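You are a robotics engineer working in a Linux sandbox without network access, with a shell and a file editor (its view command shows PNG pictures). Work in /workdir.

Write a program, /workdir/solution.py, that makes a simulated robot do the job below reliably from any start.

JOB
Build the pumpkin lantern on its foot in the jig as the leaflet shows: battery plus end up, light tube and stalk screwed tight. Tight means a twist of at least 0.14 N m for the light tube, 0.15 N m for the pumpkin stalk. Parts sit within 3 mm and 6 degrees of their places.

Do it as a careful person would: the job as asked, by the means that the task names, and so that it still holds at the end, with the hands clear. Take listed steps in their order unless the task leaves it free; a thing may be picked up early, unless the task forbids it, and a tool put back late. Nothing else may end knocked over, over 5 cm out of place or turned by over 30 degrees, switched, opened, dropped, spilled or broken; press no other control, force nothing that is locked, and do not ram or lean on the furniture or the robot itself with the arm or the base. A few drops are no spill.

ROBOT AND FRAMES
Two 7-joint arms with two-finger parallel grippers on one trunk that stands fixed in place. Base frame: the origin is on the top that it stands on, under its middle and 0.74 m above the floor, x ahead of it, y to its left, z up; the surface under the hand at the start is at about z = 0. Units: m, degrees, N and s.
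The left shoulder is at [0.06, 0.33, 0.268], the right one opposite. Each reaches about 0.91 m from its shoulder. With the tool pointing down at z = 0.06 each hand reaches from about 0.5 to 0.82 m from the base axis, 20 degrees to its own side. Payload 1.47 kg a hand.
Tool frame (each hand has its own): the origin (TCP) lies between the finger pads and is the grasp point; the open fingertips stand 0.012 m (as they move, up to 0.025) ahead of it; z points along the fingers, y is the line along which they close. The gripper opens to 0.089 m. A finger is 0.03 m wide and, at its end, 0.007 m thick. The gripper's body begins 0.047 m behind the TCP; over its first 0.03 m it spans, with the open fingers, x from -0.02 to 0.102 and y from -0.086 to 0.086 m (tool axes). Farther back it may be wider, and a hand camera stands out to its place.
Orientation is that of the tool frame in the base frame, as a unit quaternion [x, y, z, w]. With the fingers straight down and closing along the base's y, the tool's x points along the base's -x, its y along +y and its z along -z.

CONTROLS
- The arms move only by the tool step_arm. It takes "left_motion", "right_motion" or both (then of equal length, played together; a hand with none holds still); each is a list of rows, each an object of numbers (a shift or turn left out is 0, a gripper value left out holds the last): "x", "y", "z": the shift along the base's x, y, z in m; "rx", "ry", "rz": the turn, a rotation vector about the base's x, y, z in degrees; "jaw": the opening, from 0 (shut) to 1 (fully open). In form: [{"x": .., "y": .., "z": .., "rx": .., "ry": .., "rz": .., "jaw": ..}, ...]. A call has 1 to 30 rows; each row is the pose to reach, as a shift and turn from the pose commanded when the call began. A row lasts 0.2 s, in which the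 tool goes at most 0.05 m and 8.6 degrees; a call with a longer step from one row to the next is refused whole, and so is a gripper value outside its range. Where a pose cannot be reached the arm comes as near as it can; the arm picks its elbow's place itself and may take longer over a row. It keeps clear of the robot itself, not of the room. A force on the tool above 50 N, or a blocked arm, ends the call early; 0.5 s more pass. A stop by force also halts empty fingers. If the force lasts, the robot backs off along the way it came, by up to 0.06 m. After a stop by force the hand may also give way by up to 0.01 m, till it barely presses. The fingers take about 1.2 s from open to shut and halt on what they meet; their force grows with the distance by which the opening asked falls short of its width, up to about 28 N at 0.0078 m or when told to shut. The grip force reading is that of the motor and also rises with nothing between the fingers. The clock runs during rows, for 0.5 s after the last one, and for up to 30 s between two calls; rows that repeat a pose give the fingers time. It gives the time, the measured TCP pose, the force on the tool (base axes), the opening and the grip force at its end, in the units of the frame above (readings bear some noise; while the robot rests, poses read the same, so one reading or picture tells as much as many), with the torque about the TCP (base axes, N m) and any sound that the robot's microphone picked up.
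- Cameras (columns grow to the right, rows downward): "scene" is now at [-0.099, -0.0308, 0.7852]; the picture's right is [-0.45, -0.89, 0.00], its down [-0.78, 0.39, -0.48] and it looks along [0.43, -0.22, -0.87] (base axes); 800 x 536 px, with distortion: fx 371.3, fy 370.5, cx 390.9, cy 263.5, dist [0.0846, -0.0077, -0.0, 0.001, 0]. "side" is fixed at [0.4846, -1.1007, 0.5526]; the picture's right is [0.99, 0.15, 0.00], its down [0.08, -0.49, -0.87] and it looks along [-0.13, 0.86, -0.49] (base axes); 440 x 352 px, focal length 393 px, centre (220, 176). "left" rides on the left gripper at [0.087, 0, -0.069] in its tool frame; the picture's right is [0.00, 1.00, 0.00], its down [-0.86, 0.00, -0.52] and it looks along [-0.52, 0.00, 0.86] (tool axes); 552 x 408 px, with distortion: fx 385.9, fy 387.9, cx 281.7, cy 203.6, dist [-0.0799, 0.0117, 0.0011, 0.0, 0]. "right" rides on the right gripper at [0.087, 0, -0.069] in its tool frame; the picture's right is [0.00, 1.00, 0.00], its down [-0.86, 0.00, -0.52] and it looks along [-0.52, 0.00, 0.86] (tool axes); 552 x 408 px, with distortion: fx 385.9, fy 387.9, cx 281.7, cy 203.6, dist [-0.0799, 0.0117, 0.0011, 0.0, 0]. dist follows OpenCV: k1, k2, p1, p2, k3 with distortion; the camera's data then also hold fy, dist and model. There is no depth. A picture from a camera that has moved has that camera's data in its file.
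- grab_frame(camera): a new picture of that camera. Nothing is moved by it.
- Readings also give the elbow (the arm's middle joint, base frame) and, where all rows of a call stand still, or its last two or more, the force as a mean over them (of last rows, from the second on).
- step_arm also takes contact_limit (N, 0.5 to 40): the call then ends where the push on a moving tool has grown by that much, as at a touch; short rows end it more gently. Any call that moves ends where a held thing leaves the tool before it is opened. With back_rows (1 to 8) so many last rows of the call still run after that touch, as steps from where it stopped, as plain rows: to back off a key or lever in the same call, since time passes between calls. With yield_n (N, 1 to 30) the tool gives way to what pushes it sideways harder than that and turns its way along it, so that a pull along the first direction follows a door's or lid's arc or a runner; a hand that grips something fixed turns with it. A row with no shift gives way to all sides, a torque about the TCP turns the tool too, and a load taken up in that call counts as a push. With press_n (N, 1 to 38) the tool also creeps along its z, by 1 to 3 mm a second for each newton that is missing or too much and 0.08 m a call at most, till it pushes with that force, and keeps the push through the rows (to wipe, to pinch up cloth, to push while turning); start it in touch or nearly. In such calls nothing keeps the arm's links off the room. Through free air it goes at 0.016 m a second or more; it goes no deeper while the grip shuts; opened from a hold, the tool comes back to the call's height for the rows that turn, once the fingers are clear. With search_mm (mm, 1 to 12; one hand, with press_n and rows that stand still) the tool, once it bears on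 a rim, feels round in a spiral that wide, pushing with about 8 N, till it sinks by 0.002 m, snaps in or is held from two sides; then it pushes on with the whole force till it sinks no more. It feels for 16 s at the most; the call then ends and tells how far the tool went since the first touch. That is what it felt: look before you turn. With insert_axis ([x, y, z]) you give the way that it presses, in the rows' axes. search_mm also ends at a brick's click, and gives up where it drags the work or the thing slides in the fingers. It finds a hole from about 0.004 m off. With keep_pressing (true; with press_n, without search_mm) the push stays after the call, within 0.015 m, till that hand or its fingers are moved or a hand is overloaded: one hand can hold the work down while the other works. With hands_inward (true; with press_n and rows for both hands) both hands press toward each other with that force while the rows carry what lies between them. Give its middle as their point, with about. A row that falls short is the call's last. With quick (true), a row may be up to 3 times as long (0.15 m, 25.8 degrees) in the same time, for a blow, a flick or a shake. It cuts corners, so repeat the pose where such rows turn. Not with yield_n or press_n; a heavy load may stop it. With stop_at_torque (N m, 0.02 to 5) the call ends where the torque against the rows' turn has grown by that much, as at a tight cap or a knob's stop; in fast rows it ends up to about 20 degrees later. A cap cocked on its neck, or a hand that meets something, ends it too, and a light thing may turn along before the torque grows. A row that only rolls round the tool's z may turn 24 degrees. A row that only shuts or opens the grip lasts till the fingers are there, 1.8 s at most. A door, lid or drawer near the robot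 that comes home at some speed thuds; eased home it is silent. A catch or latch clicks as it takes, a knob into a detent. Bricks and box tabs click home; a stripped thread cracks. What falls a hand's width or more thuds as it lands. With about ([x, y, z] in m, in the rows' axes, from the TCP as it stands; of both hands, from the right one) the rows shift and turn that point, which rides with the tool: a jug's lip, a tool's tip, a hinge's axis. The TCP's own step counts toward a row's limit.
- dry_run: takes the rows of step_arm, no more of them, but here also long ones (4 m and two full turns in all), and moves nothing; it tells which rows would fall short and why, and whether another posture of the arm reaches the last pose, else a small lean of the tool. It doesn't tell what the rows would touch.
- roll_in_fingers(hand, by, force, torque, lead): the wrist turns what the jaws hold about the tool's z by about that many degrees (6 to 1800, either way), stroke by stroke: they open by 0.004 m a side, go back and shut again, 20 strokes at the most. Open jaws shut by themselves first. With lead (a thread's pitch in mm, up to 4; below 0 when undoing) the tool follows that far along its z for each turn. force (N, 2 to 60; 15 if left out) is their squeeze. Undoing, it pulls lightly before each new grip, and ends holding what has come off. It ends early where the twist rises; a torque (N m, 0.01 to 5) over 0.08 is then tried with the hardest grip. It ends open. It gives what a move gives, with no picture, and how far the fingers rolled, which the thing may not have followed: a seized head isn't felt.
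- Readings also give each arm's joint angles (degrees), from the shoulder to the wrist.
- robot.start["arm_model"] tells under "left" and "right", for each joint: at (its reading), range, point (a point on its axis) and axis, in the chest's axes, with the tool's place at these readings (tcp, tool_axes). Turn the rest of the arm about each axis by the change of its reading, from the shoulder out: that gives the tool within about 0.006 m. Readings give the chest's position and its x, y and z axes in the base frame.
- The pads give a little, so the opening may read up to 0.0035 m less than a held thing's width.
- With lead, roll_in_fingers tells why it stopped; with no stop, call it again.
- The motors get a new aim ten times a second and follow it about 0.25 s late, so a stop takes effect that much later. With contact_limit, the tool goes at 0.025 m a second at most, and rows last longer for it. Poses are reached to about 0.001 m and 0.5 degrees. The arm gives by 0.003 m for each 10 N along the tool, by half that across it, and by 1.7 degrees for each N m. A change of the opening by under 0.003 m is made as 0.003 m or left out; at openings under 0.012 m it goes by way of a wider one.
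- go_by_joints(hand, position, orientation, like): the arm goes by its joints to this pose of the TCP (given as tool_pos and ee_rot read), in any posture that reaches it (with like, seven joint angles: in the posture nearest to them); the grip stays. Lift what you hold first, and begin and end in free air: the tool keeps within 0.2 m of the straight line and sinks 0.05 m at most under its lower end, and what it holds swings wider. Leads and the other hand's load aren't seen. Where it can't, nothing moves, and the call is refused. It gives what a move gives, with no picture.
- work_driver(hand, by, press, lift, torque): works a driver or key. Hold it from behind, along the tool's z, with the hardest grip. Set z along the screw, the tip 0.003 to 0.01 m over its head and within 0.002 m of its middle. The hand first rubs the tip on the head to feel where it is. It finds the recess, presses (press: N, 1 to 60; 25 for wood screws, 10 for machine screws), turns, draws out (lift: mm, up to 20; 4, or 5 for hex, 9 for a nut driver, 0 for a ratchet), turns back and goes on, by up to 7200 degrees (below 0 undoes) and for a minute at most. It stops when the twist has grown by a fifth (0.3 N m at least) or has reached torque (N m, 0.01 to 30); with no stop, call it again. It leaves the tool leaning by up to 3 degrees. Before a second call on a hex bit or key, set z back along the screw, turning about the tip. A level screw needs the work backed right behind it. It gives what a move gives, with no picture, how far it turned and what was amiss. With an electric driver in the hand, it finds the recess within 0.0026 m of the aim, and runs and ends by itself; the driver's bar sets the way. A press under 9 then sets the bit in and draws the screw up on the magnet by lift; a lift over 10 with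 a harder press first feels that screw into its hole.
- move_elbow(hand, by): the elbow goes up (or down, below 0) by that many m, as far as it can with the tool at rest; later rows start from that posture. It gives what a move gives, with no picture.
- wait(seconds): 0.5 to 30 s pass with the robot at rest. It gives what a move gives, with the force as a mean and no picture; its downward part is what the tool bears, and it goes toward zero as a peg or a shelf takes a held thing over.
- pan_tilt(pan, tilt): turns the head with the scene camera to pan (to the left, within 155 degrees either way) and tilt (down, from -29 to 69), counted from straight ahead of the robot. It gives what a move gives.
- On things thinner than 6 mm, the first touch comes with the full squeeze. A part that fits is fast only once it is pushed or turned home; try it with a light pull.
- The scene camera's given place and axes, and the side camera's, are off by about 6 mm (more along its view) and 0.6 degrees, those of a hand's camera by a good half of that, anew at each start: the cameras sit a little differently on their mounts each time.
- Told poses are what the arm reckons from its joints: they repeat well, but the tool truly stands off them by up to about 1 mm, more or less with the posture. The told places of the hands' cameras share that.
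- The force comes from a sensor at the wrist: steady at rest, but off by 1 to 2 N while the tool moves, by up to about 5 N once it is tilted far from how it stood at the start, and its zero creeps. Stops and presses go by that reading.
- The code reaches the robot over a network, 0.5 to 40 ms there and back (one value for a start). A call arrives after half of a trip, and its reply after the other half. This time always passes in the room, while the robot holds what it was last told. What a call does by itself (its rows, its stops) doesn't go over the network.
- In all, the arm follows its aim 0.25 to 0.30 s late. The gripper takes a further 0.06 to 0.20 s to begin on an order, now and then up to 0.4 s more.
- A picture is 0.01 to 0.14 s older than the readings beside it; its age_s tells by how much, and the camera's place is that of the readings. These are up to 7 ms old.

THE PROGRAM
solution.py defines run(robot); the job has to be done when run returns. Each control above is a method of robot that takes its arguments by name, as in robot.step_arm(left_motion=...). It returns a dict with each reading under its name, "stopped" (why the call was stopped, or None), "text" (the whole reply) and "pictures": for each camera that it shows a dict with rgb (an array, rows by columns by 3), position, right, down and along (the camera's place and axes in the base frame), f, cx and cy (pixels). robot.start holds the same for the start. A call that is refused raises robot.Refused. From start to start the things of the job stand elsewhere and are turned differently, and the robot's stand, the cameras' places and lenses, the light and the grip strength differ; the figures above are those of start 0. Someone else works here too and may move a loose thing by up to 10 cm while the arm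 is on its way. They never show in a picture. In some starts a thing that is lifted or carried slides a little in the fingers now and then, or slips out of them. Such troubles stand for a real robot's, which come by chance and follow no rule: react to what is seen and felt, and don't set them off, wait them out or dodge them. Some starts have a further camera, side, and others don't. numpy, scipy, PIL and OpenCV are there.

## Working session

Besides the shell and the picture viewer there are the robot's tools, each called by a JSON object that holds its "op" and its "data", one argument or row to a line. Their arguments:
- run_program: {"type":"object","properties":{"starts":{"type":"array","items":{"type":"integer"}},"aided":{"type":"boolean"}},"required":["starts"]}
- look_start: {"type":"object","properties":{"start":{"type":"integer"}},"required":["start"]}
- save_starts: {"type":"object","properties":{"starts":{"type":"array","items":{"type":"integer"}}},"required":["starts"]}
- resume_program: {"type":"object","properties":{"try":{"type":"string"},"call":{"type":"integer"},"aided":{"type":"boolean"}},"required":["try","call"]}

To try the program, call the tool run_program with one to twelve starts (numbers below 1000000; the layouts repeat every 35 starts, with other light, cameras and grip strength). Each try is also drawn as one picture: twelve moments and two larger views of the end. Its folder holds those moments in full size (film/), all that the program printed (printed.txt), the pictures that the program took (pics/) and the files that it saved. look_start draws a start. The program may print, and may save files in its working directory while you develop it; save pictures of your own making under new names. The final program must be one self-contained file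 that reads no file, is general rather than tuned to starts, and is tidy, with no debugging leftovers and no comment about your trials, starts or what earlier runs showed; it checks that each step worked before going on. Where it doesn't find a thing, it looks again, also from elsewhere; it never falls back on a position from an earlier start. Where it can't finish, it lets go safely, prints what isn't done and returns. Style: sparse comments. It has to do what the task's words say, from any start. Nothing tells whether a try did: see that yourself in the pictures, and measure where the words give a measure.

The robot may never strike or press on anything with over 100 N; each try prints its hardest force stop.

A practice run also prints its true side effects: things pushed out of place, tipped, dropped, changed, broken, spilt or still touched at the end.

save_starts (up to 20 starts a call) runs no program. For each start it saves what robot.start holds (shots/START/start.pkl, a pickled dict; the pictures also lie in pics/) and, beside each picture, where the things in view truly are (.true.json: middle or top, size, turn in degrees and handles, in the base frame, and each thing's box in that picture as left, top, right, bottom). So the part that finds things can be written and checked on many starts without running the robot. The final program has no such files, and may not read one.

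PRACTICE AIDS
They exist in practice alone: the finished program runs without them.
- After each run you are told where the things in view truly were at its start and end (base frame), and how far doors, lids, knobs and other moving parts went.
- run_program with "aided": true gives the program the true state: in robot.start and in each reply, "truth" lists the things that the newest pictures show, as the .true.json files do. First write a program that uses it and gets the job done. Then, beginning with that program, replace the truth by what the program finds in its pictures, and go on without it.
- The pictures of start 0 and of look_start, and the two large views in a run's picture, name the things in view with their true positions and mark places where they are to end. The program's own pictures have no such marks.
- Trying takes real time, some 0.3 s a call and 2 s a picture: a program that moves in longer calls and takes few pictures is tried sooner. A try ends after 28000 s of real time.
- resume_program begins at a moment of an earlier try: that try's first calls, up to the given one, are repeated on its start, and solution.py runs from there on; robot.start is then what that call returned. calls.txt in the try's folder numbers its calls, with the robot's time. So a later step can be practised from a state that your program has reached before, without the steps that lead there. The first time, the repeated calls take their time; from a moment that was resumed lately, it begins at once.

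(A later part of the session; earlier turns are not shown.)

```bash
cd /workdir/dev; cat a_geom.py b_arm.py f_rig.py
```

```text
"""Builds the pumpkin lantern: battery, light tube, six lobes, crown, leaf, stalk."""
import cv2
import numpy as np
from scipy.interpolate import CubicSpline
from scipy.spatial import cKDTree
from scipy.spatial.transform import Rotation

import copy, collections, resource; LOG, NOW = collections.deque(maxlen=8), [0.0]  # DBG
def bare(p): p = copy.copy(p); p.cache = {}; return p  # DBG
np.set_printoptions(precision=2, suppress=True, linewidth=200)  # DBG
def log(*a): print(f"[{NOW[0]:.0f}]", *a, file=open("log.txt", "a"))  # DBG
HANDS = ("left", "right")
OTHER = {"left": "right", "right": "left"}
EX, EY, EZ = np.eye(3)
FAR = 9.0


# ---------------------------------------------------------------- geometry

def unit(v):
    v = np.asarray(v, float)
    return v / np.maximum(np.linalg.norm(v, axis=-1, keepdims=True), 1e-12)


def turn(axis, degrees):
    return Rotation.from_rotvec(unit(axis) * np.radians(degrees)).as_matrix()


def rotvec(R):
    return Rotation.from_matrix(R).as_rotvec()


def frame(p=(0, 0, 0), R=np.eye(3)):
    T = np.eye(4)
    T[:3, :3], T[:3, 3] = R, p
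    return T


def inv(T):
    return frame(-T[:3, :3].T @ T[:3, 3], T[:3, :3].T)


def apply(T, points):
    return np.asarray(points, float) @ T[:3, :3].T + T[:3, 3]


def shifted(T, by):
    return frame(T[:3, 3] + by, T[:3, :3])


def twist(d):
    return frame(d[:3], Rotation.from_rotvec(d[3:]).as_matrix())


def axes(z, x):
    """The rotation with this z axis and its x axis nearest to x."""
    z = unit(z)
    x = unit(x - z * (z @ x))
    return np.column_stack([x, np.cross(z, x), z])


def heading(degrees):
    return np.array([np.cos(np.radians(degrees)), np.sin(np.radians(degrees)), 0.0])


def bearing(v):
    return np.degrees(np.arctan2(v[1], v[0]))


def angle(a, b):
    return np.degrees(np.arccos(np.clip(unit(a) @ unit(b), -1, 1)))


def wrap(degrees, period=360.0):
    return (degrees + period / 2) % period - period / 2


def gap(A, B):
    """Distance in m and angle in degrees between two poses."""
    return np.linalg.norm(A[:3, 3] - B[:3, 3]), np.degrees(np.linalg.norm(rotvec(A[:3, :3].T @ B[:3, :3])))


def blend(A, B, s):
    part = Rotation.from_rotvec(s * rotvec(B[:3, :3] @ A[:3, :3].T)).as_matrix()
    return frame(A[:3, 3] + s * (B[:3, 3] - A[:3, 3]), part @ A[:3, :3])


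class Picture:
    """A camera picture with its pose. Depth is the distance to the known things that may hide a part."""

    def __init__(self, data):
        self.rgb = np.ascontiguousarray(data["rgb"])
        self.hand = self.tool = self.tone = None
        along = np.asarray(data["along"], float)
        self.told = frame(data["position"], axes(along, np.asarray(data["right"], float)))
        self.pose = self.told
        self.focal = np.array([data["f"], data.get("fy", data["f"])])
        self.centre = np.array([data["cx"], data["cy"]])
        self.dist = np.array(data.get("dist", np.zeros(5)), float)
        self.size = np.array(self.rgb.shape[1::-1])
        self.depth = np.full(self.rgb.shape[:2], FAR, np.float32)
        self.cache = {}

    @property
    def hidden(self):
        return (self.depth < FAR).astype(np.uint8)

    def lens(self, local):
        xy = local[..., :2] / np.maximum(local[..., 2:], 1e-3)
        k1, k2, p1, p2, k3 = self.dist
        x, y = xy[..., 0], xy[..., 1]
        r2 = np.minimum(x * x + y * y, 3.0)
        radial = 1 + r2 * (k1 + r2 * (k2 + r2 * k3))
        bent = np.stack([x * radial + 2 * p1 * x * y + p2 * (r2 + 2 * x * x),
                         y * radial + p1 * (r2 + 2 * y * y) + 2 * p2 * x * y], -1)
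        return bent * self.focal + self.centre - 0.5

    def project(self, points):
        return self.lens(apply(inv(self.pose), points))

    def rays(self, pixels):
        K = np.array([[self.focal[0], 0, self.centre[0] - 0.5], [0, self.focal[1], self.centre[1] - 0.5], [0, 0, 1]])
        xy = cv2.undistortPoints(np.asarray(pixels, float).reshape(-1, 1, 2), K, self.dist)[:, 0]
        return unit(np.column_stack([xy, np.ones(len(xy))]) @ self.pose[:3, :3].T)

    def on_plane(self, pixels, z):
        d = self.rays(pixels)
        return self.pose[:3, 3] + d * ((z - self.pose[2, 3]) / np.minimum(d[:, 2:], -1e-3))

    def inside(self, pixels, margin=0):
        return np.all((pixels >= margin) & (pixels <= self.size - 1 - margin), axis=-1)
from a_geom import *
#<<<


# ---------------------------------------------------------------- arm model

# Spheres round the links: link, centre from the shoulder with the arm straight up, radius.
LINK_SPHERES = np.array([
    [0, 0, 0, -0.245, 0.066], [0, 0, 0, -0.18, 0.056], [0, 0, 0, -0.12, 0.056],
    [1, 0, 0, -0.06, 0.058], [1, 0, 0.005, 0, 0.066],
    [2, 0, 0.075, 0, 0.066], [2, 0, 0.07, 0.06, 0.06], [2, 0, 0.035, 0.12, 0.06], [2, 0, 0, 0.18, 0.054],
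    [3, 0.015, 0, 0.235, 0.054], [3, 0.0525, 0, 0.293, 0.06],
    [4, 0.0525, -0.07, 0.293, 0.058], [4, 0.01, -0.06, 0.33, 0.056], [4, -0.025, -0.035, 0.37, 0.056],
    [4, -0.025, 0, 0.39, 0.052], [4, -0.025, 0, 0.44, 0.048],
    [5, -0.025, 0, 0.49, 0.048], [5, -0.025, -0.025, 0.54, 0.048], [5, -0.025, -0.045, 0.59, 0.044],
    [5, -0.025, -0.045, 0.6355, 0.046],
    [6, -0.025, 0.01, 0.6355, 0.048], [6, -0.065, 0, 0.645, 0.046], [6, -0.101, 0, 0.62, 0.048],
    [6, -0.101, 0, 0.675, 0.046]])
OPEN = 0.089


def finger_reach(width):
    """How far the fingertips stand ahead of the TCP at this opening."""
    return np.sqrt(0.055 ** 2 - (width / 2 - 0.009) ** 2) - 0.030


def hand_boxes(width):
    """Lower and upper corners of boxes round the gripper in the tool frame; the fingertips come first."""
    tip, half = finger_reach(width), width / 2
    side = [([-0.015, half, tip - 0.03], [0.015, half + 0.0075, tip]),
            ([-0.017, half - 0.002, tip - 0.068], [0.017, half + 0.021, tip - 0.03]),
            ([-0.012, 0.02, -0.095], [0.012, 0.054 + 0.74 * half, tip - 0.062])]
    boxes = []
    for lo, hi in side:
        boxes += [(lo, hi), ([lo[0], -hi[1], lo[2]], [hi[0], -lo[1], hi[2]])]
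    boxes += [([-0.027, -0.052, -0.10], [0.027, 0.052, -0.047]), ([-0.038, -0.052, -0.19], [0.038, 0.052, -0.10]),
              ([-0.058, -0.018, -0.123], [-0.03, 0.018, -0.083]), ([0.068, -0.016, -0.102], [0.104, 0.016, -0.066]),
              ([0.03, -0.01, -0.13], [0.075, 0.01, -0.09])]
    return np.array(boxes)


class Arm:
    """Forward and inverse kinematics, for many joint vectors (radians) at once."""

    def __init__(self, model, chest):
        points, spin = np.array(model["point"]) + chest, unit(model["axis"])
        T, self.points, self.spin = np.eye(4), [], []
        for p, a, at in zip(points, spin, model["at"]):
            self.points.append(apply(T, p))
            self.spin.append(T[:3, :3] @ a)
            R = turn(a, -at)
            T = T @ frame(p - R @ p, R)
        self.points, self.spin = np.array(self.points), np.array(self.spin)
        self.rest = T @ frame(np.array(model["tcp"]) + chest, np.array(model["tool_axes"]).T)
        self.shoulder = self.points[0]
        self.low, self.high = np.radians(np.array(model["range"]) + [4, -4]).T
        self.low[1] = np.radians(-59)
        self.cross = np.array([np.cross(np.eye(3), a) for a in self.spin])
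        self.link = LINK_SPHERES[:, 0].astype(int)
        self.centres = LINK_SPHERES[:, 1:4] * [1, -np.sign(self.shoulder[1]), 1] + self.shoulder
        self.radii = LINK_SPHERES[:, 4]

    def links(self, q):
        s, c = np.sin(q)[..., None, None], np.cos(q)[..., None, None]
        R = np.eye(3) + s * self.cross + (1 - c) * (self.cross @ self.cross)
        step = np.zeros(q.shape + (4, 4))
        step[..., :3, :3], step[..., 3, 3] = R, 1
        step[..., :3, 3] = self.points - (R @ self.points[..., None])[..., 0]
        out = np.empty((len(q), 8, 4, 4))
        out[:, 0] = np.eye(4)
        for i in range(7):
            out[:, i + 1] = out[:, i] @ step[:, i]
        return out

    def tool(self, q):
        return self.links(np.atleast_2d(q))[:, 7] @ self.rest

    def spheres(self, links):
        T = links[:, self.link]
        return (T[..., :3, :3] @ self.centres[..., None])[..., 0] + T[..., :3, 3]

    def jacobian(self, links):
        T = links[:, 7] @ self.rest
        R = links[:, :7, :3, :3]
        spin = (R @ self.spin[..., None])[..., 0]
        points = (R @ self.points[..., None])[..., 0] + links[:, :7, :3, 3]
        J = np.concatenate([np.cross(spin, T[:, None, :3, 3] - points), 0.3 * spin], 2)
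        return T, J.transpose(0, 2, 1)

    def solve(self, goals, q, swivel=None, rounds=12):
        """Joints that reach the goals from q, and which of them do; swivel draws the third joint to a value."""
        q = np.array(q, float)
        for k in range(rounds + 1):
            T, J = self.jacobian(self.links(q))
            spin = Rotation.from_matrix(goals[:, :3, :3] @ T[:, :3, :3].transpose(0, 2, 1)).as_rotvec()
            error = np.hstack([goals[:, :3, 3] - T[:, :3, 3], 0.3 * spin])
            size = np.linalg.norm(error, axis=1)
            if k == rounds:
                return q, size < 5e-4
            drift = np.zeros_like(q)
            if swivel is not None and k < rounds - 4:
                drift = 0.5 * (np.maximum(self.low + 0.3 - q, 0) - np.maximum(q - self.high + 0.3, 0))
                drift[:, 2] += 0.5 * np.clip(swivel - q[:, 2], -0.6, 0.6)
            error *= np.minimum(1, 0.2 / np.maximum(size, 1e-9))[:, None]
            damped = J @ J.transpose(0, 2, 1) + np.eye(6) * (1e-5 + 0.01 * np.minimum(size, 0.2))[:, None, None]
            step = J.transpose(0, 2, 1) @ np.linalg.solve(damped, error[..., None] - J @ drift[..., None])
            q += step[..., 0] + drift
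            if swivel is not None:
                q[:, 4::2] = wrap(q[:, 4::2], 2 * np.pi)
            free = q[:, 6].copy()
            q = np.clip(q, self.low, self.high)
            if swivel is not None and k < rounds - 4:
                q[:, 6] = free

    def postures(self, goals):
        """Several postures for each goal: the joints, and the index of the goal that each reaches."""
        goals = np.asarray(goals)
        seeds = np.radians([[0, 0], [0, 100], [0, -100], [45, 0], [-45, 0], [90, 0], [-90, 0]])
        index = np.repeat(np.arange(len(goals)), len(seeds))
        swivel, roll = np.tile(seeds, (len(goals), 1)).T
        goals = goals[index]
        wrist = goals[:, :3, 3] - 0.25 * goals[:, :3, 2] - self.shoulder
        q = np.tile(np.radians([0.0, 5, 0, 100, 0, 70, 0]), (len(goals), 1))
        q[:, 0] = np.arctan2(wrist[:, 1], wrist[:, 0]) * self.spin[0, 2] - 0.8 * swivel
        q[:, 2], q[:, 4] = swivel, roll
        left = self.tool(q)[:, :3, :3].transpose(0, 2, 1) @ goals[:, :3, :3]
        q[:, 6] = np.arctan2(left[:, 1, 0] - left[:, 0, 1], left[:, 0, 0] + left[:, 1, 1]) * self.spin[6, 2]
        q, good = self.solve(goals, q, swivel, 22)
        return q[good], index[good]

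    def strain(self, q):
        """Low for upright postures far from joint limits and singularities."""
        ease = np.linalg.svd(self.jacobian(self.links(q))[1], compute_uv=False)[:, -1]
        limit = np.maximum(0.35 - np.minimum(q - self.low, self.high - q), 0) / 0.35
        return (0.35 * q[:, 2] ** 2 + 0.1 * q[:, 4] ** 2 + 1.5 * (limit ** 2).sum(1)
                + 4 * (np.maximum(0.09 - ease, 0) / 0.09) ** 2 + np.maximum(-q[:, 1] - 0.9, 0))


def box_points(lo, hi, step):
    """Points on the faces of a box."""
    ticks = [np.linspace(a, b, int(np.ceil((b - a) / step)) + 1) for a, b in zip(lo, hi)]
    grid = np.stack(np.meshgrid(*ticks), -1).reshape(-1, 3)
    return grid[np.any(np.isclose(grid, lo) | np.isclose(grid, hi), axis=1)]


def box_corners(boxes):
    pick = np.array([[i, j, k] for i in (0, 1) for j in (0, 1) for k in (0, 1)])
    return boxes[:, pick, np.arange(3)]


def box_distance(points, boxes):
    out = np.full(len(points), np.inf)
    for lo, hi in boxes:
        d = np.maximum(lo - points, points - hi)
        out = np.minimum(out, np.sqrt((np.maximum(d, 0) ** 2).sum(1)) + np.minimum(d.max(1), 0))
    return out


def hand_points(width, step=0.012):
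    return np.vstack([box_points(lo, hi, step) for lo, hi in hand_boxes(width)])


def mast_points():
    rings = [[r * np.cos(a), r * np.sin(a), z] for a in np.linspace(0, 2 * np.pi, 30)
             for r, z in ((0.054, 0.005), (0.054, 0.02), (0.054, 0.035), (0.04, 0.055), (0.035, 0.075))]
    pole = box_points([-0.02, -0.02, 0.11], [0.02, 0.02, 0.72], 0.02)
    pole[:, 0] -= (pole[:, 2] - 0.11) * 0.246
    return np.vstack([rings, box_points([-0.112, -0.028, 0.088], [0.077, 0.028, 0.115], 0.01), pole,
                      box_points([-0.21, -0.07, 0.72], [-0.04, 0.07, 0.9], 0.03)])


class Space:
    """What one arm has to keep clear of. Slack is the room left beyond the margins, in m."""

    def __init__(self, arm, points, balls, walls, width, load=None, margin=0.02, floor=0.08):
        self.arm, self.points, self.balls, self.walls = arm, points, balls, walls
        self.tree = cKDTree(points)
        self.boxes, self.load, self.margin, self.floor = hand_boxes(width), load, margin, floor
        self.corners = box_corners(self.boxes).reshape(-1, 3)
        if load is not None:
            self.corners = np.vstack([self.corners, load])

    def near_hand(self, tools, points, radii):
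        """Distance from the gripper to the nearest of these spheres, up to about 0.03 m."""
        middle = tools[:, :3, 3] - 0.075 * tools[:, :3, 2]
        square = (points ** 2).sum(1) - 2 * middle @ points.T + (middle ** 2).sum(1)[:, None]
        i, j = np.nonzero(square < (0.16 + radii) ** 2)
        local = np.einsum("nk,nkj->nj", points[j] - tools[i, :3, 3], tools[i, :3, :3])
        near = np.all(abs(local - [0.023, 0, -0.082]) < [0.111, 0.117, 0.138] + radii[j, None], axis=1)
        out = np.full(len(tools), 0.03)
        np.minimum.at(out, i[near], box_distance(local[near], self.boxes) - radii[j[near]])
        return out

    def hand_slack(self, tools):
        tools = np.asarray(tools)
        corners = self.corners @ tools[:, :3, :3].transpose(0, 2, 1) + tools[:, None, :3, 3]
        slack = [self.near_hand(tools, self.points, np.zeros(len(self.points))) - self.margin,
                 self.near_hand(tools, self.balls[:, :3], self.balls[:, 3]) - 0.015,
                 corners[..., 2].min(1) - self.floor]
        slack += [(corners @ normal).min(1) - offset for normal, offset in self.walls]
        if self.load is not None:
            load = corners[:, -len(self.load):]
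            slack.append(self.tree.query(load, distance_upper_bound=0.05)[0].min(1) - self.margin)
            slack.append((np.linalg.norm(load[:, :, None] - self.balls[:, :3], axis=3) - self.balls[:, 3]).min((1, 2)) - 0.01)
        return np.min(slack, axis=0)

    def slack(self, q):
        arm = self.arm
        links = arm.links(np.atleast_2d(q))
        tools, centres = links[:, 7] @ arm.rest, arm.spheres(links)
        moving, radii = centres[:, arm.link >= 2], arm.radii[arm.link >= 2]
        slack = [self.hand_slack(tools), (moving[..., 2] - radii).min(1) - 0.04,
                 (self.tree.query(moving, distance_upper_bound=0.12)[0] - radii).min(1) - 0.018,
                 (np.linalg.norm(moving[:, :, None] - self.balls[:, :3], axis=3)
                  - radii[:, None] - self.balls[:, 3]).min((1, 2)) - 0.02]
        slack += [(moving @ normal - radii).min(1) - offset for normal, offset in self.walls]
        low, high = arm.link <= 2, arm.link >= 5
        slack.append((np.linalg.norm(centres[:, high, None] - centres[:, None, low], axis=3)
                      - arm.radii[high, None] - arm.radii[low]).min((1, 2)) - 0.008)
        own = arm.link <= 4
        local = (centres[:, own] - tools[:, None, :3, 3]) @ tools[:, :3, :3]
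        reach = box_distance(local.reshape(-1, 3), self.boxes).reshape(len(tools), -1)
        if self.load is not None:
            reach = np.minimum(reach, np.linalg.norm(local[:, :, None] - self.load, axis=3).min(2))
        slack.append((reach - arm.radii[own]).min(1) - 0.012)
        return np.min(slack, axis=0)

    def route(self, start, goal, rng, plain=True):
        """Joint waypoints from start to goal, or None. Plain ways, straight or over the top, are tried first."""
        ends = self.slack(np.array([start, goal]))

        def free_part(a, b):
            q = np.linspace(a, b, int(np.abs(b - a).max() / 0.035) + 2)
            near = [np.abs(q - end).max(1) < 0.35 for end in (start, goal)]
            allowed = np.minimum(near[0] * min(ends[0], 0), near[1] * min(ends[1], 0)) - 0.003
            bad = np.flatnonzero(self.slack(q) < allowed)
            return (True, b) if not len(bad) else (False, q[max(bad[0] - 2, 0)])

        def shortened(path):
            out, i = [], 0
            while i < len(path) - 1:
                i = next((j for j in range(len(path) - 1, i, -1) if free_part(path[i], path[j])[0]), None)
                if i is None:
                    return None
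                out.append(path[i])
            return out

        for lift in (0, 0.06, 0.12, 0.2) if plain else ():
            q = np.linspace(start, goal, 3)
            tools = self.arm.tool(q)
            tools[:, 2, 3] = np.maximum(tools[:, 2, 3], tools[::2, 2, 3].min()) + lift
            path = shortened([start, *self.arm.solve(tools, q)[0], goal])
            if path:
                return path
        trees = [[[start]], [[goal]]]
        for k in range(300):
            this, that = trees[k % 2], trees[1 - k % 2]
            aim = start + rng.uniform(-0.1, 1.1) * (goal - start) + rng.normal(size=7) * (0.3 + k / 300)
            aim[1] -= 0.25
            aim = np.clip(aim, self.arm.low, self.arm.high)
            way = min(this, key=lambda w: np.linalg.norm(w[-1] - aim))
            node = free_part(way[-1], aim)[1]
            if np.abs(node - way[-1]).max() < 0.05:
                continue
            this.append(way + [node])
            back = min(that, key=lambda w: np.linalg.norm(w[-1] - node))
            joined, last = free_part(back[-1], node)
            that.append(back + [last])
            if joined:
                path = (this[-1] + back[::-1])[::1 - 2 * (k % 2)]
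                return shortened(path) or path[1:]
        return None
from e_parts import *
#<<<


# ---------------------------------------------------------------- the robot

class Trouble(Exception):
    """A step did not work."""


class Rig:
    """Moves the arms clear of the room and takes pictures."""

    def __init__(self, robot):
        self.robot, self.state = robot, dict(robot.start)
        chest = np.array(self.state["chest position"])
        self.arms = {h: Arm(self.state["arm_model"][h], chest) for h in HANDS}
        self.camera = {h: inv(self.tool(h)) @ Picture(self.state["pictures"][h]).told for h in HANDS}
        self.mount = {h: np.eye(4) for h in HANDS}
        self.tones = {}
        self.solids = {"mast": mast_points()}
        self.walls = [(EX, -0.3)]
        self.things, self.held = [], {h: None for h in HANDS}
        self.floor = 0.15
        self.rng = np.random.default_rng(0)

    def call(self, name, **arguments):
        reply = getattr(self.robot, name)(**arguments)
        self.state.update(reply)
        NOW[0] = self.state["t"]  # DBG
        self.trace(name, arguments, reply)  # DBG
        if reply["stopped"] and "contact_limit" not in arguments: log("stopped", name, reply["stopped"])  # DBG
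        if "sound" in reply["text"]: log("sound", [l for l in reply["text"].split("\n") if "sound" in l])  # DBG
        for hand, thing in self.held.items():
            if thing and self.width(hand) < thing.grasp.width / 2:
                self.held[hand] = None
                raise Trouble(f"the {thing.kind.name} slipped out of the {hand} hand")
        return reply

    def attempt(self, step, *arguments):
        """Runs one step and tells whether it worked."""
        try:
            step(*arguments)
            return True
        except Exception as why:
            print(f"{step.__name__}: {why}")
            self.snapshot(step, why)  # DBG
            return False

    def tool(self, hand):
        return frame(self.state[hand + "_tool_pos"], Rotation.from_quat(self.state[hand + "_ee_rot"]).as_matrix())

    def joints(self, hand):
        return np.radians(self.state[hand + "_joint angles"])

    def width(self, hand):
        return self.state[hand + "_grip_width"]

    def force(self, hand):
        return np.array(self.state[hand + "_ft_force"])

    def balls(self, q, hand):
        arm = self.arms[hand]
        return np.column_stack([arm.spheres(arm.links(q[None]))[0], arm.radii])

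    def develop(self, data, camera):
        pic = Picture(data)
        if camera in HANDS:
            pic.hand, pic.tool, pic.pose = camera, pic.told @ inv(self.camera[camera]), pic.told @ self.mount[camera]
        globe = unit(box_points([-1, -1, -1], [1, 1, 1], 0.7))
        for hand in HANDS:
            boxes = hand_boxes(self.width(hand))
            block_boxes(pic, self.tool(hand), boxes[:6] if hand == camera else boxes)
            for *centre, radius in self.balls(self.joints(hand), hand):
                block(pic, centre + 1.1 * radius * globe)
        mast = self.solids["mast"]
        for lo, hi in ((0, 0.08), (0.08, 0.116), (0.116, 0.3), (0.25, 0.6)):
            block(pic, mast[(mast[:, 2] > lo) & (mast[:, 2] < hi)])
        tone = table_tone(pic)
        tones = self.tones.setdefault(camera, [])
        if tone is not None:
            tones.append(tone)
        usual = np.median(tones, 0) if tones else np.full(3, 125.0)
        pic.tone = usual / usual[1] * (usual if tone is None else tone)[1]
        return pic

    def picture(self, camera):
        for _ in range(3 * (camera in HANDS)):
            before = self.tool(camera)
            self.call("wait", seconds=0.5)
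            if gap(before, self.tool(camera))[0] < 0.0025:
                break
        reply = self.robot.grab_frame(camera=camera)
        self.truth = reply.get("truth")  # DBG
        return self.develop(reply["pictures"][camera], camera)

    def space(self, hand, width=None, load="held", skip=(), other=None, **margins):
        """The obstacles for one arm; other is a planned (joints, tool pose, opening) of the second arm."""
        second = OTHER[hand]
        q, tool, opening = other or (self.joints(second), self.tool(second), self.width(second))
        points = [apply(tool, hand_points(opening))] + [p for name, p in self.solids.items() if name not in skip]
        points += [apply(t.pose, t.kind.points) for t in self.things if t not in skip]
        theirs, mine = self.held[second], self.held[hand]
        if theirs and "held" not in skip:
            points.append(apply(tool @ theirs.pose, theirs.kind.points))
        if isinstance(load, str):
            load = apply(mine.pose, mine.kind.hull) if mine else None
        margins.setdefault("floor", self.floor)
        return Space(self.arms[hand], np.vstack(points), self.balls(q, second), self.walls,
                     self.width(hand) if width is None else width, load, **margins)

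    def ranked(self, hand, goals, space, costs=0.0):
        """Clear postures for these tool poses, best first, as (cost, index of the goal, joints)."""
        goals = np.asarray(goals)
        costs = np.zeros(len(goals)) + costs
        free = np.flatnonzero(space.hand_slack(goals) >= 0)
        if not len(free):
            return []
        arm = self.arms[hand]
        q, index = arm.postures(goals[free])
        if not len(q):
            return []
        index, slack = free[index], space.slack(q)
        cost = costs[index] + arm.strain(q) + 0.25 * np.abs(q - self.joints(hand)).max(1)
        return [(cost[k], index[k], q[k]) for k in np.argsort(cost) if slack[k] >= 0]

    def travel(self, hand, goal, q, space=None):
        """Goes by a planned way to this pose and posture; False if there is none."""
        space = space or self.space(hand)
        for attempt in range(3):
            path = space.route(self.joints(hand), q, self.rng, plain=not attempt)
            if path is None:
                return False
            if self.follow(hand, path, goal):
                return True
        return False

    def follow(self, hand, path, goal):
        """Goes through these postures, halving each stretch that bends too much or is refused."""
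        while path:
            here = self.joints(hand)
            tools = self.arms[hand].tool(np.linspace(here, path[0], 11))
            points, T = tools[:, :3, 3], tools[-1] if len(path) > 1 else goal
            if (np.linalg.norm(points - np.linspace(points[0], points[-1], 11), axis=1).max() > 0.12
                    or min(points[0, 2], points[-1, 2]) - points[:, 2].min() > 0.03):
                path.insert(0, (here + path[0]) / 2)
                continue
            try:
                reply = self.call("go_by_joints", hand=hand, position=T[:3, 3].tolist(), like=np.degrees(path[0]).tolist(),
                                  orientation=Rotation.from_matrix(T[:3, :3]).as_quat().tolist())
            except self.robot.Refused:
                log("refused", hand, np.degrees(here).round(), np.degrees(path[0]).round())  # DBG
                if np.abs(path[0] - here).max() < 0.25:
                    return False
                path.insert(0, (here + path[0]) / 2)
                continue
            if np.abs(self.joints(hand) - path[0]).max() > 0.5: log("posture", np.degrees(self.joints(hand)).round(), np.degrees(path[0]).round())  # DBG
            if reply["stopped"]:
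                raise Trouble(f"the {hand} arm stopped on its way: {reply['stopped']}")
            path.pop(0)
        return True

    def go(self, hand, goals, costs=0.0, space=None):
        """Goes to the best of these poses that can be reached; gives its index or None."""
        space = space or self.space(hand)
        for _, index, q in self.ranked(hand, goals, space, costs)[:4]:
            if self.travel(hand, goals[index], q, space):
                return index
        return None

    def line(self, hand, goal, step=0.02, **options):
        """Moves the tool straight to a pose."""
        here = self.tool(hand)
        distance, degrees = gap(here, goal)
        n = int(np.clip(np.ceil(max(distance / step, degrees / 6)), 1, 30))
        whole = np.r_[goal[:3, 3] - here[:3, 3], np.degrees(rotvec(goal[:3, :3] @ here[:3, :3].T))]
        rows = [dict(zip(("x", "y", "z", "rx", "ry", "rz"), (whole * (k + 1) / n).tolist())) for k in range(n)]
        return self.call("step_arm", **{hand + "_motion": rows}, **options)

    def jaw(self, hand, width):
        self.call("step_arm", **{hand + "_motion": [{"jaw": float(np.clip(width / OPEN, 0, 1))}]})
        return self.width(hand)

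    def view_pose(self, hand, target, distance, azimuth, slant):
        """The tool pose from which the camera looks at a point along this azimuth, so many degrees off the plumb."""
        R = turn(np.cross(EZ, heading(azimuth)), -slant) @ axes(-EZ, np.cross(EZ, heading(azimuth)))
        return frame(target - distance * R[:, 2], R) @ inv(self.camera[hand])
```

```bash
cd /workdir/dev; cat h_hands.py
```

```text
from g_scene import *
#<<<


# ---------------------------------------------------------------- grasps

class Grasp:
    """A tool pose in a part's frame. With a final grasp the part can be assembled."""

    def __init__(self, tips, z, x, width, cost=0.0, final=False):
        R = axes(np.asarray(z, float), np.asarray(x, float))
        self.pose = frame(np.asarray(tips) / 1000 - finger_reach(width / 1000) * R[:, 2], R)
        self.width, self.cost, self.final = width / 1000, cost, final


def round_grasps(width, ways):
    """Grasps all round a part's z axis: (tilt off the axis, x and z of the fingertips' middle, cost, final)."""
    out = []
    for tilt, x, z, cost, final in ways:
        for yaw in range(0, 360, 20):
            R = turn(EZ, yaw)
            lean = R @ turn(EY, -tilt)
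            out.append(Grasp(R @ [x, 0, z], -lean[:, 2], lean[:, 0], width, cost, final))
    return out


def leaning(tilts, reach, z, final):
    """Ways of gripping with the lower corner of the fingers at this height, so far past the axis."""
    return [(t, np.sign(t) * (15 * np.cos(np.radians(t)) - reach), z + 15 * np.sin(np.radians(abs(t))), 1.0, final)
            for t in tilts]


def lobe_grasps():
    out = []
    for end in (1, -1):
        out.append(Grasp([6, 0, 44.6 * end], -end * EZ, -EX, 12, final=True))
        for face, tilt in ((1, 0), (1, 20), (1, 40), (1, -12), (-1, 0), (-1, 20)):
            z = turn(EY, end * face * tilt) @ (face * EX)
            inward = np.cross(z, EY) * -end * face
            corner = np.array([face * (9 if face > 0 else 2.5), 0, (45 + max(-tilt, 0) / 8) * end])
            if tilt > 0:
                corner += [0, 0, -end * 1.0]
            for camera in (1, -1):
                out.append(Grasp(corner - 15 * inward, z, camera * inward, 12, 0.3 - 0.3 * camera + abs(tilt) / 100))
        for side in (1, -1):
            out.append(Grasp([24, 7 * side, 0], side * EY, end * EZ, 19.5, 1.5))
        out.append(Grasp([33, 0, 0], EX, end * EZ, 60, 4.0))
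    return out


GRASPS = {
    BATTERY: round_grasps(14, [(0, 0, 34, 0, True), (90, 5, 10, 0, False), (-90, -5, 10, 0.5, False), (180, 0, 16, 0, False)]
                          + leaning((20, 40, 55, -20, -35), 6, 30, True)),
    TUBE: round_grasps(32, [(0, 0, 72, 0, True), (90, 9, 42, 0, False), (-90, -9, 42, 0.3, False), (90, 9, 25, 1, False),
                            (-90, -9, 25, 1, False), (120, 4, 38, 1, False), (-120, -4, 38, 1, False), (60, 4, 30, 1, False),
                            (-60, -4, 30, 1, False), (90, 9, 80, 3, False), (-90, -9, 80, 3, False)]
                       + leaning((35, 55, -35), 8, 65, False)),
    LOBE: lobe_grasps(),
    CROWN: round_grasps(26, [(0, 0, 15.7, 0, True)] + leaning((20, 40, -20, -35), 5, 15.7, True)),
    LEAF: (round_grasps(22, [(0, 0, 3, 0, True)] + leaning((20, 40, -20, -35), 4, 2.8, True))
           + [Grasp([32, 0, 5], EZ, side * EX, 32) for side in (1, -1)]),
    STALK: round_grasps(23, [(0, 0, 13, 0, True)] + leaning((20, 45, -20, -40), 11, 10, False)
                        + [(135, 0, 11, 6, False), (-135, 0, 11, 6, False)])}


UPWARD = [EZ] + [EZ + 0.5 * heading(a) for a in range(0, 360, 60)]


def backed(T, distance):
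    return shifted(T, -distance * T[:3, 2])


def partners(thing):
    """The final grasps that a second hand can take of this held part, the roomiest first."""
    first = inv(thing.pose)
    points = np.vstack([apply(backed(first, d), hand_points(thing.grasp.width + 0.012, 0.008)) for d in (0, 0.02)])
    found = []
    for other in GRASPS[thing.kind]:
        if other.final and not other.cost:
            boxes = hand_boxes(other.width + 0.014)
            room = min(box_distance(apply(inv(backed(other.pose, d)), points), boxes).min() for d in (0, 0.03))
            aside = abs(other.pose[:3, 1] @ first[:3, 1])
            if room > 0.004:
                found.append((min(room, 0.008) + 0.01 * aside, other))
    return [other for _, other in sorted(found, key=lambda f: -f[0])[:2]]


def restings(thing):
    """The poses in which a held part can be set down, the best first; leaning ones come last."""
    kind, found = thing.kind, []
    spins = [flat(0, 0, a) for a in range(0, 360, 360 if kind.symmetry == 360 else 5)] + [frame(R=turn(EX, 180))] * (kind is LOBE)
    for rest in kind.rests:
        upright = rest[2, 2] > 0.99
        rest = min((rest @ S for S in spins), key=lambda T: (T @ inv(thing.pose))[2, 2])
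        along = (rest @ inv(thing.pose))[:3, 2]
        lean = max(angle(along, -EZ) - 60, 0)
        rest = frame(R=turn(np.cross(along, -EZ), lean)) @ rest
        found.append((max(angle(along, -EZ), 45) - 16 * upright, shifted(rest, -apply(rest, kind.shape.vertices)[:, 2].min() * EZ)))
    return [rest for _, rest in sorted(found, key=lambda f: f[0])]


def serves(thing):
    """Whether the part is held so that it can be assembled."""
    slid = thing.pose @ thing.grasp.pose
    return thing.grasp.final and np.linalg.norm(slid[:3, 3]) < 0.009 and angle(slid[:3, 2], EZ) < 12 and thing.misses < 3


# ---------------------------------------------------------------- handling

class Hands(Scene):
    """Picks parts up, hands them over and puts them down."""

    tried = ()

    def way_out(self, hand, T, q, near, wide, ways):
        """A straight way from T to free air: its end and the joints there, or None."""
        steps = np.arange(0, 0.241, 0.01)
        for way in ways:
            tools = np.array([shifted(T, d * unit(way)) for d in steps])
            free = np.flatnonzero((wide.hand_slack(tools) >= 0.002) & (steps > 0.015))
            if not len(free):
                continue
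            tools = tools[:free[0] + 1]
            room = near.hand_slack(tools)
            if room.min() < min(room[0], 0) - 0.002:
                continue
            joints, good = self.arms[hand].solve(tools, np.tile(q, (len(tools), 1)))
            if good.all() and np.abs(np.diff(joints, axis=0)).max() < 0.15 and wide.slack(joints[-1])[0] >= -0.005:
                return tools[-1], joints[-1]
        return None

    def withdraw(self, hand, skip=(), back=True):
        """Takes the hand straight out into free air, along its own axis or upward."""
        T, q = self.tool(hand), self.joints(hand)
        wide = self.space(hand)
        if wide.slack(q)[0] >= 0:
            return
        near = self.space(hand, load=None, skip=skip, margin=0.002, floor=0.001)
        ways = [-T[:3, 2], EZ - T[:3, 2], EZ][::1 if back else -1]
        first = shifted(T, 0.035 * ways[0])
        out = self.way_out(hand, T, q, near, wide, ways)
        later = out or self.way_out(hand, first, q, near, wide, UPWARD)
        for goal in [out[0]] if out else [first, later[0] if later else shifted(first, 0.03 * EZ)]:
            reply = self.line(hand, goal, 0.015)
            if reply["stopped"]:
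                raise Trouble(f"the {hand} hand stopped on its way out: {reply['stopped']}")

    def plan_pick(self, thing, hands):
        """The cheapest (hand, grasp, opening, pose in free air, joints there) from which the work can go on."""
        kind, options = thing.kind, []
        grasps = [g for g in GRASPS[kind] if (thing.pose @ g.pose)[2, 2] < -0.45]
        idle = {hand: self.aside(OTHER[hand], thing.centre()) for hand in hands}
        for hand in hands:
            for spare, extra in ((0.014, 0), (0.007, 2)):
                for width in {g.width for g in grasps}:
                    group = [g for g in grasps if g.width == width]
                    tools = np.array([thing.pose @ g.pose for g in group])
                    costs = np.array([extra + g.cost + 1.5 * (not g.final) + (angle(T[:3, 2], -EZ) / 35) ** 2
                                      + 3 * sum(h == hand and gap(T, U)[0] < 0.02 and gap(T, U)[1] < 30 for h, U in self.tried)
                                      for g, T in zip(group, tools)])
                    near = self.space(hand, width + spare, None, (thing,), idle[hand], margin=0.003, floor=0.0005)
                    costs += 60 * np.maximum(0.01 - near.near_hand(tools, near.points, np.zeros(len(near.points))), 0)
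                    options += [(cost, hand, group[i], width + spare, q, near) for cost, i, q in self.ranked(hand, tools, near, costs)]
                if sum(o[1] == hand for o in options) > 30:
                    break
        options.sort(key=lambda o: o[0] + 3 * np.linalg.norm(thing.centre() - self.arms[o[1]].shoulder))
        wide = {(hand, opening): self.space(hand, opening, None, other=idle[hand]) for hand, opening in {(o[1], o[3]) for o in options}}
        for _, hand, grasp, opening, q, near in options[:40]:
            T = thing.pose @ grasp.pose
            if near.hand_slack([backed(T, d) for d in (0.012, 0.024, 0.035)]).min() >= -0.001:
                out = self.way_out(hand, backed(T, 0.035), q, near, wide[hand, opening], [-T[:3, 2]] + UPWARD)
                if out:
                    return (hand, grasp, opening, *out)
        return None

    def close_in(self, hand, goal, limit=8):
        """The last stretch to a grasp, ending at a touch."""
        reply = self.line(hand, goal, 0.005, contact_limit=limit)
        if reply["stopped"] and gap(self.tool(hand), goal)[0] > 0.0025:
            raise Trouble(f"the {hand} hand met something: {reply['stopped']}")

    def grip(self, hand, width):
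        got = self.jaw(hand, 0)
        log("grip", hand, got, self.state[hand + "_gripper_force"])  # DBG
        if not width - 0.0055 < got < width + 0.003:
            self.jaw(hand, max(got, width) + 0.01)
            raise Trouble(f"the {hand} hand closed to {got * 1000:.0f} mm, not {width * 1000:.0f} mm")

    def inspect(self, hand, thing, azimuth):
        """A close picture of a part, from about this azimuth."""
        self.make_room(hand, thing.centre())
        choices = [(d, azimuth + a, s, abs(abs(a) - 60) / 60 + abs(s - 28) / 20 + 8 * d)
                   for d in (0.23, 0.29, 0.36) for a in range(-180, 180, 30) for s in (15, 28, 45)]
        solids = cKDTree(np.vstack([self.solids["mast"], self.solids["leaflet"]]
                                   + [apply(t.pose, t.kind.points) for t in self.things if t.placed]))
        eyes = np.array([(self.view_pose(hand, thing.centre(), *c[:3]) @ self.camera[hand])[:3, 3] for c in choices])
        sight = solids.query(np.linspace(thing.centre(), eyes, 30)[3:], distance_upper_bound=0.05)[0].min(0)
        pic = self.view(hand, thing.centre(), [(*c[:3], c[3] + 150 * max(0.035 - s, 0)) for c, s in zip(choices, sight)])
        if pic is None:
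            raise Trouble(f"the {hand} hand cannot look at the {thing.kind.name}")
        self.observe([pic])
        return pic

    def hold(self, hand, thing, pose, grasp, goal):
        """Notes that this hand, sent to the goal, has gripped the part at this pose; the pads centre it."""
        to_tool = inv(self.tool(hand))
        thing.pose, thing.grasp = shifted(to_tool @ pose, -(to_tool @ goal)[1, 3] * EY), grasp
        thing.misses, self.tried, self.held[hand] = 0, [], thing

    def pick(self, thing, plan):
        """Looks at a loose part, picks it up and gives the hand."""
        kind = thing.kind
        nearest = sorted(HANDS, key=lambda h: np.linalg.norm(thing.centre() - self.arms[h].shoulder))
        hand = plan[0] if plan else nearest[thing.misses // 2 % 2]
        thing.misses += 1
        pics = [self.inspect(hand, thing, bearing(-plan[3][:3, 0]) if plan else 100 * thing.misses)]
        for _ in range(3):
            if thing not in self.things:
                raise Trouble(f"the {kind.name} is not where it was")
            plan = self.plan_pick(thing, [hand])
            if plan is None and len(pics) == 1:
                pics.append(self.inspect(hand, thing, bearing(pics[0].pose[:3, 2])))
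                self.observe(pics[::-1])
                continue
            if plan is None or self.cover(thing) and thing.misses < 3:
                break
            _, grasp, opening, above, q = plan
            planned = thing.pose @ grasp.pose
            self.tried = [*self.tried, (hand, planned)]
            self.make_room(hand, thing.centre())
            self.jaw(hand, opening)
            if not self.travel(hand, above, q):
                continue
            if self.line(hand, backed(planned, 0.035))["stopped"]:
                raise Trouble(f"the {hand} hand met something over the {kind.name}")
            pics = [self.picture(hand), pics[0]]
            self.observe(pics)
            LOG.append(("pick", self.state["t"], kind, [bare(p) for p in pics], thing.pose, None, None, None))  # DBG
            if thing in self.things:
                goal = self.nearest_grasp(thing, grasp, planned)
                distance, degrees = gap(goal, planned)
                near = self.space(hand, opening, None, (thing,), margin=0.001, floor=0)
                log("pick", kind.name, hand, f"q{thing.quality:.2f} d{distance * 1000:.1f} a{degrees:.1f} tilt{angle(goal[:3, 2], -EZ):.0f} w{grasp.width}", grasp.final, thing.centre(), near.hand_slack([goal, backed(goal, 0.015)]) * 1000, self.versus(thing))  # DBG
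                if distance < 0.012 and degrees < 15 and near.hand_slack([goal, backed(goal, 0.015)]).min() >= 0:
                    self.line(hand, backed(goal, 0.025))
                    self.close_in(hand, goal)
                    self.grip(hand, grasp.width)
                    self.things.remove(thing)
                    self.hold(hand, thing, thing.pose, grasp, goal)
                    self.withdraw(hand, back=False)
                    return hand
            self.withdraw(hand)
        raise Trouble(f"no way was found to grip the {kind.name}")

    def nearest_grasp(self, thing, grasp, planned):
        """The grasp on the part as it is seen now, with the part's frame turned so that it is nearest to the plan."""
        wanted = planned @ inv(grasp.pose)
        if thing.kind is LOBE:
            turns = [np.eye(4), frame(R=turn(EX, 180))]
        elif thing.kind is LEAF:
            turns = [np.eye(4)]
        else:
            turns = [flat(0, 0, bearing(thing.pose[:3, :3].T @ wanted[:3, 0]))]
        same = min((thing.pose @ T for T in turns), key=lambda T: gap(T, wanted)[1])
        if thing.kind is not STALK:
            thing.pose = same
        return same @ grasp.pose

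    def measure(self, pics, holder):
        """The part that the holder has, as the pictures show it. It may have slid and swung between the pads."""
        thing, tool = self.held[holder], self.tool(holder)
        kind, pads = thing.kind, backed(tool, 0.008 - finger_reach(thing.grasp.width))
        for pic in pics:
            self.screen(pic, thing)
        sigma = np.array([0.004, 0.0012, 0.004, 0.02, 0.12, 0.15 if kind in (LEAF, STALK) else 0.03])
        sigma += 0 if pics[0].hand == holder else np.repeat([0.001, 0.01], 3)
        seen = fit(kind, pics, tool @ thing.pose, pads, sigma)
        if seen.quality < 0.75:
            guess = tool @ thing.pose
            if len(pics) > 1:
                slides = np.stack(np.meshgrid(np.linspace(-0.012, 0.012, 7), 0, np.linspace(-0.012, 0.02, 9), 0,
                                              np.radians(np.arange(-84, 85, 6)), 0), -1).reshape(-1, 6)
                poses = np.array([moved(guess, pads, d) for d in slides])
                guess = poses[np.argmax(likeness(kind, pics, poses) - 0.002 * np.linalg.norm(slides / sigma, axis=1))]
            guess = shaken(kind, pics, guess, pads, sigma * [0.5, 0.5, 0.5, 0.5, 0.5, 1], self.rng)
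            other = fit(kind, pics, guess, pads, sigma)
            seen = other if other.quality > seen.quality + 0.03 else seen
        d = inv(pads) @ seen.pose @ inv(tool @ thing.pose) @ pads  # DBG
        LOG.append(("held", self.state["t"], kind, [bare(p) for p in pics], seen.pose, pads, tool @ thing.pose, sigma))  # DBG
        log("held", kind.name, holder, [p.hand[0] for p in pics], f"q{seen.quality:.2f} s{seen.shown:.2f}", d[:3, 3] * 1000, np.degrees(rotvec(d[:3, :3])), self.versus(seen))  # DBG
        return seen

    def side_view(self, hand):
        """The other hand's picture of what this hand holds, if it can get one."""
        centre = apply(self.tool(hand), self.held[hand].centre())
        across, leaflet = bearing(self.tool(hand)[:3, 1]), bearing(self.leaflet[:3, 3] - centre)
        pic = self.view(OTHER[hand], centre, [
            (d, across + a, s, abs(wrap(a, 180)) / 25 + abs(s - 65) / 20 + 8 * d + 2 * (abs(wrap(across + a - leaflet)) < 45))
            for d in (0.24, 0.3, 0.37) for a in range(0, 360, 20) for s in (45, 60, 75)])
        self.make_room(hand, centre)
        return [pic] if pic else []

    def examine(self, hand):
        """Measures how the part lies in the hand, in doubt with both cameras."""
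        thing = self.held[hand]
        seen, pics = None, []
        if thing.kind is not TUBE and not thing.misses:
            pics = [self.picture(hand)]
            seen = self.measure(pics, hand)
            slide, swing = gap(self.tool(hand) @ thing.pose, seen.pose)
        if seen is None or seen.quality < 0.65 or slide > 0.008 or swing > 8:
            pics = self.side_view(hand)
            seen = self.measure([self.picture(hand)] + pics, hand)
        if seen.quality < 0.4:
            raise Trouble(f"the {thing.kind.name} is not seen in the {hand} hand")
        thing.pose = inv(self.tool(hand)) @ seen.pose

    def plan_handover(self, giver):
        """The giver's pose and joints, the taker's grasp, and its pose and joints in free air."""
        taker, thing = OTHER[giver], self.held[giver]
        across = np.sign(self.arms[taker].shoulder[1]) * 90
        foot = self.foot[giver][:3, 3]
        spots = np.array([(x, y, z) for x in (0.2, 0.28, 0.36, 0.44) for y in np.arange(-0.24, 0.25, 0.08) for z in (0.14, 0.2)])
        spot_costs = 6 * spots[:, 2] + 25 * np.maximum(0.22 - np.linalg.norm((spots - foot)[:, :2], axis=1), 0) + 2 * abs(spots[:, 1])
        gives, takes, costs, grasps = [], [], [], []
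        for grasp in partners(thing):
            second = thing.pose @ grasp.pose
            lateral = unit(EZ - second[:3, 2])
            down = -EX if second[2, 2] < -0.9 else EZ
            local = frame(apply(thing.pose, thing.kind.centre), axes(lateral, down))
            for azimuth, lean, pitch in np.stack(np.meshgrid([-40, -20, 0, 20, 40], [0, 30, 55], [-25, 0, 25]), -1).reshape(-1, 3):
                R = turn(EZ, azimuth) @ turn(EY, -lean) @ turn(EX, pitch) @ axes(heading(across), -EZ)
                for spot, cost in zip(spots, spot_costs):
                    gives.append(frame(spot, R) @ inv(local))
                    takes.append(backed(gives[-1] @ second, 0.09))
                    costs.append(cost + (abs(azimuth) + lean + abs(pitch)) / 80)
                    grasps.append(grasp)
        if not gives:
            return None
        order = np.argsort(costs + self.rng.uniform(0, 2, len(costs)))
        mine = self.space(giver, other=self.folded(taker))
        theirs = self.space(taker, 0.05, None, ("held",), self.folded(giver))
        gives, takes, costs = np.array(gives), np.array(takes), np.array(costs)
        for chunk in np.split(order, range(150, len(order), 150))[:8]:
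            chunk = chunk[(mine.hand_slack(gives[chunk]) >= 0) & (theirs.hand_slack(takes[chunk]) >= 0)]
            best = [{i: (cost, q) for cost, i, q in self.ranked(hand, tools[chunk], space)[::-1]} if len(chunk) else {}
                    for hand, tools, space in ((giver, gives, mine), (taker, takes, theirs))]
            for i in sorted(set(best[0]) & set(best[1]), key=lambda i: costs[chunk[i]] + best[0][i][0] + best[1][i][0])[:6]:
                k, grasp = chunk[i], grasps[chunk[i]]
                tools = np.array([backed(takes[k], -d) for d in np.linspace(0, 0.09, 4)])
                q, good = self.arms[taker].solve(tools, np.tile(best[1][i][1], (4, 1)))
                near = self.space(taker, grasp.width + 0.014, None, ("held",), (best[0][i][1], gives[k], self.width(giver)), margin=0.002)
                if good.all() and np.abs(q[0] - q[-1]).max() < 0.6 and near.slack(q).min() >= 0:
                    return gives[k], best[0][i][1], grasp, takes[k], q[0]
        return None

    def hand_over(self, giver):
        """Passes the part to the other hand, which takes it with a final grasp; False if there is no way."""
        taker, thing = OTHER[giver], self.held[giver]
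        plan = self.plan_handover(giver)
        if plan is None or not self.travel(giver, *plan[:2]):
            return False
        grasp, wait, q = plan[2:]
        self.jaw(taker, grasp.width + 0.014)
        if not self.travel(taker, wait, q, self.space(taker, margin=0.012)):
            return False
        for _ in range(2):
            seen = self.measure([self.picture(taker), self.picture(giver)], giver)
            if seen.quality < 0.4:
                raise Trouble(f"the {thing.kind.name} is not seen in the {giver} hand")
            slid = gap(self.tool(giver) @ thing.pose, seen.pose)
            if slid[0] > 0.012 or slid[1] > 10:
                thing.pose = inv(self.tool(giver)) @ seen.pose
                raise Trouble(f"the {thing.kind.name} has slid in the {giver} hand")
            goal = self.nearest_grasp(seen, grasp, wait)
            if self.line(taker, backed(goal, 0.025))["stopped"]:
                raise Trouble("the hands met")
            if seen.quality > 0.7:
                break
        self.close_in(taker, goal, 5)
        self.grip(taker, grasp.width)
        log("forces", self.force(giver), self.force(taker))  # DBG
        self.jaw(giver, thing.grasp.width + 0.012)
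        self.held[giver] = None
        self.hold(taker, thing, seen.pose, grasp, goal)
        self.line(giver, backed(self.tool(giver), 0.06))
        return True

    def free_spots(self, hand):
        """Spots for the part in this hand, the best first, and their costs."""
        spots = apply(self.leaflet, [(x, y, 0) for x in np.arange(-0.42, 0.43, 0.03) for y in np.arange(-0.54, -0.13, 0.03)])
        room = self.space(hand).tree.query(spots + 0.02 * EZ)[0] - self.held[hand].kind.radius
        reach = {h: np.linalg.norm((spots - self.arms[h].shoulder)[:, :2], axis=1) for h in HANDS}
        costs = (40 * np.maximum(0.07 - room, 0) + 20 * np.maximum(0.2 - np.linalg.norm(spots - self.foot[hand][:3, 3], axis=1), 0)
                 + 30 * np.maximum(0.33 - np.minimum(*reach.values()), 0) + 10 * np.maximum(reach[hand] - 0.5, 0)
                 + 20 * np.maximum(0.22 - spots[:, 0], 0) + 2 * np.linalg.norm(spots - self.tool(hand)[:3, 3], axis=1)
                 + self.rng.uniform(0, 0.3, len(spots)))
        best = []
        for i in np.argsort(costs):
            if room[i] > 0.015 and len(best) < 14 and all(np.linalg.norm(spots[i] - spots[k]) > 0.05 for k in best):
                best.append(i)
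        return spots[best], costs[best]

    def put_down(self, hand):
        """Sets the part down on a free spot, in the best way of resting that this grasp allows."""
        thing = self.held[hand]
        spots, costs = self.free_spots(hand)
        self.make_room(hand, spots[0])
        near = self.space(hand, self.width(hand) + 0.012, None, margin=0.01, floor=0.0005)
        for rest in restings(thing):
            poses = [flat(*spot[:2], yaw) @ rest for spot in spots for yaw in range(0, 360, 45)]
            for _, i, q in self.ranked(hand, np.array(poses) @ inv(thing.pose), near, np.repeat(costs, 8))[:8]:
                out = self.way_out(hand, poses[i] @ inv(thing.pose), q, near, self.space(hand), [EZ])
                if out and self.travel(hand, *out):
                    self.attempt(self.examine, hand)
                    goal = poses[i] @ inv(thing.pose)
                    self.line(hand, shifted(goal, (out[0][2, 3] - goal[2, 3]) * EZ))
                    self.line(hand, shifted(goal, -0.006 * EZ), 0.005, contact_limit=2.5)
                    self.let_go(hand)
                    self.withdraw(hand, (thing,))
                    return True
        return False

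    def let_go(self, hand, spare=0.012):
        thing, self.held[hand] = self.held[hand], None
        thing.pose = self.tool(hand) @ thing.pose
        self.things.append(thing)
        self.jaw(hand, thing.grasp.width + spare)
        return thing

    def loose(self, kind):
        return [t for t in self.things if t.kind is kind and not t.placed]

    def neighbours(self, thing):
        """The loose parts round this one, the nearest first."""
        tree = cKDTree(apply(thing.pose, thing.kind.points))
        rooms = {t: tree.query(apply(t.pose, t.kind.points))[0].min() for t in self.things if t is not thing and not t.placed}
        return [t for t in sorted(rooms, key=rooms.get) if rooms[t] < 0.04]

    def cover(self, thing):
        """A loose part that lies on this one, or None."""
        mine = apply(thing.pose, thing.kind.points)
        for other in self.neighbours(thing):
            theirs = apply(other.pose, other.kind.points)
            distance, i = cKDTree(mine[:, :2]).query(theirs[:, :2])
            over = distance < 0.002
            if over.sum() > 12 and (theirs[over, 2] - mine[i[over], 2]).mean() > 0.005:
                return other
        return None

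    def choose(self, kind):
        """The part to pick up next and a plan for it: one of this kind, or else one that is in its way."""
        foot = self.foot["left"][:3, 3]
        wanted = sorted(self.loose(kind), key=lambda t: np.linalg.norm(t.centre() - foot) + 0.3 * t.misses - 0.5 * t.quality)
        free = [t for t in wanted if not self.cover(t)]
        for thing in free + [u for t in wanted if t.misses for u in self.neighbours(t) if not self.cover(u)] + wanted:
            plan = self.plan_pick(thing, HANDS)
            if plan:
                return thing, plan
        return min(wanted, key=lambda t: t.misses), None

    def fetch(self, kind):
        """Gets a part of this kind into a hand with a final grasp, and gives that hand."""
        for _ in range(5):
            hand = next((h for h in HANDS if self.held[h]), None)
            if hand is None:
                if not self.survey(lambda: bool(self.loose(kind))):
                    raise Trouble(f"no loose {kind.name} was found")
                hand = self.pick(*self.choose(kind))
            if self.held[hand].kind is kind:
                if serves(self.held[hand]):
                    return hand
                if self.hand_over(hand):
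                    return OTHER[hand]
            if not self.put_down(hand):
                break
        raise Trouble(f"the {kind.name} could not be taken in a way that serves")
```

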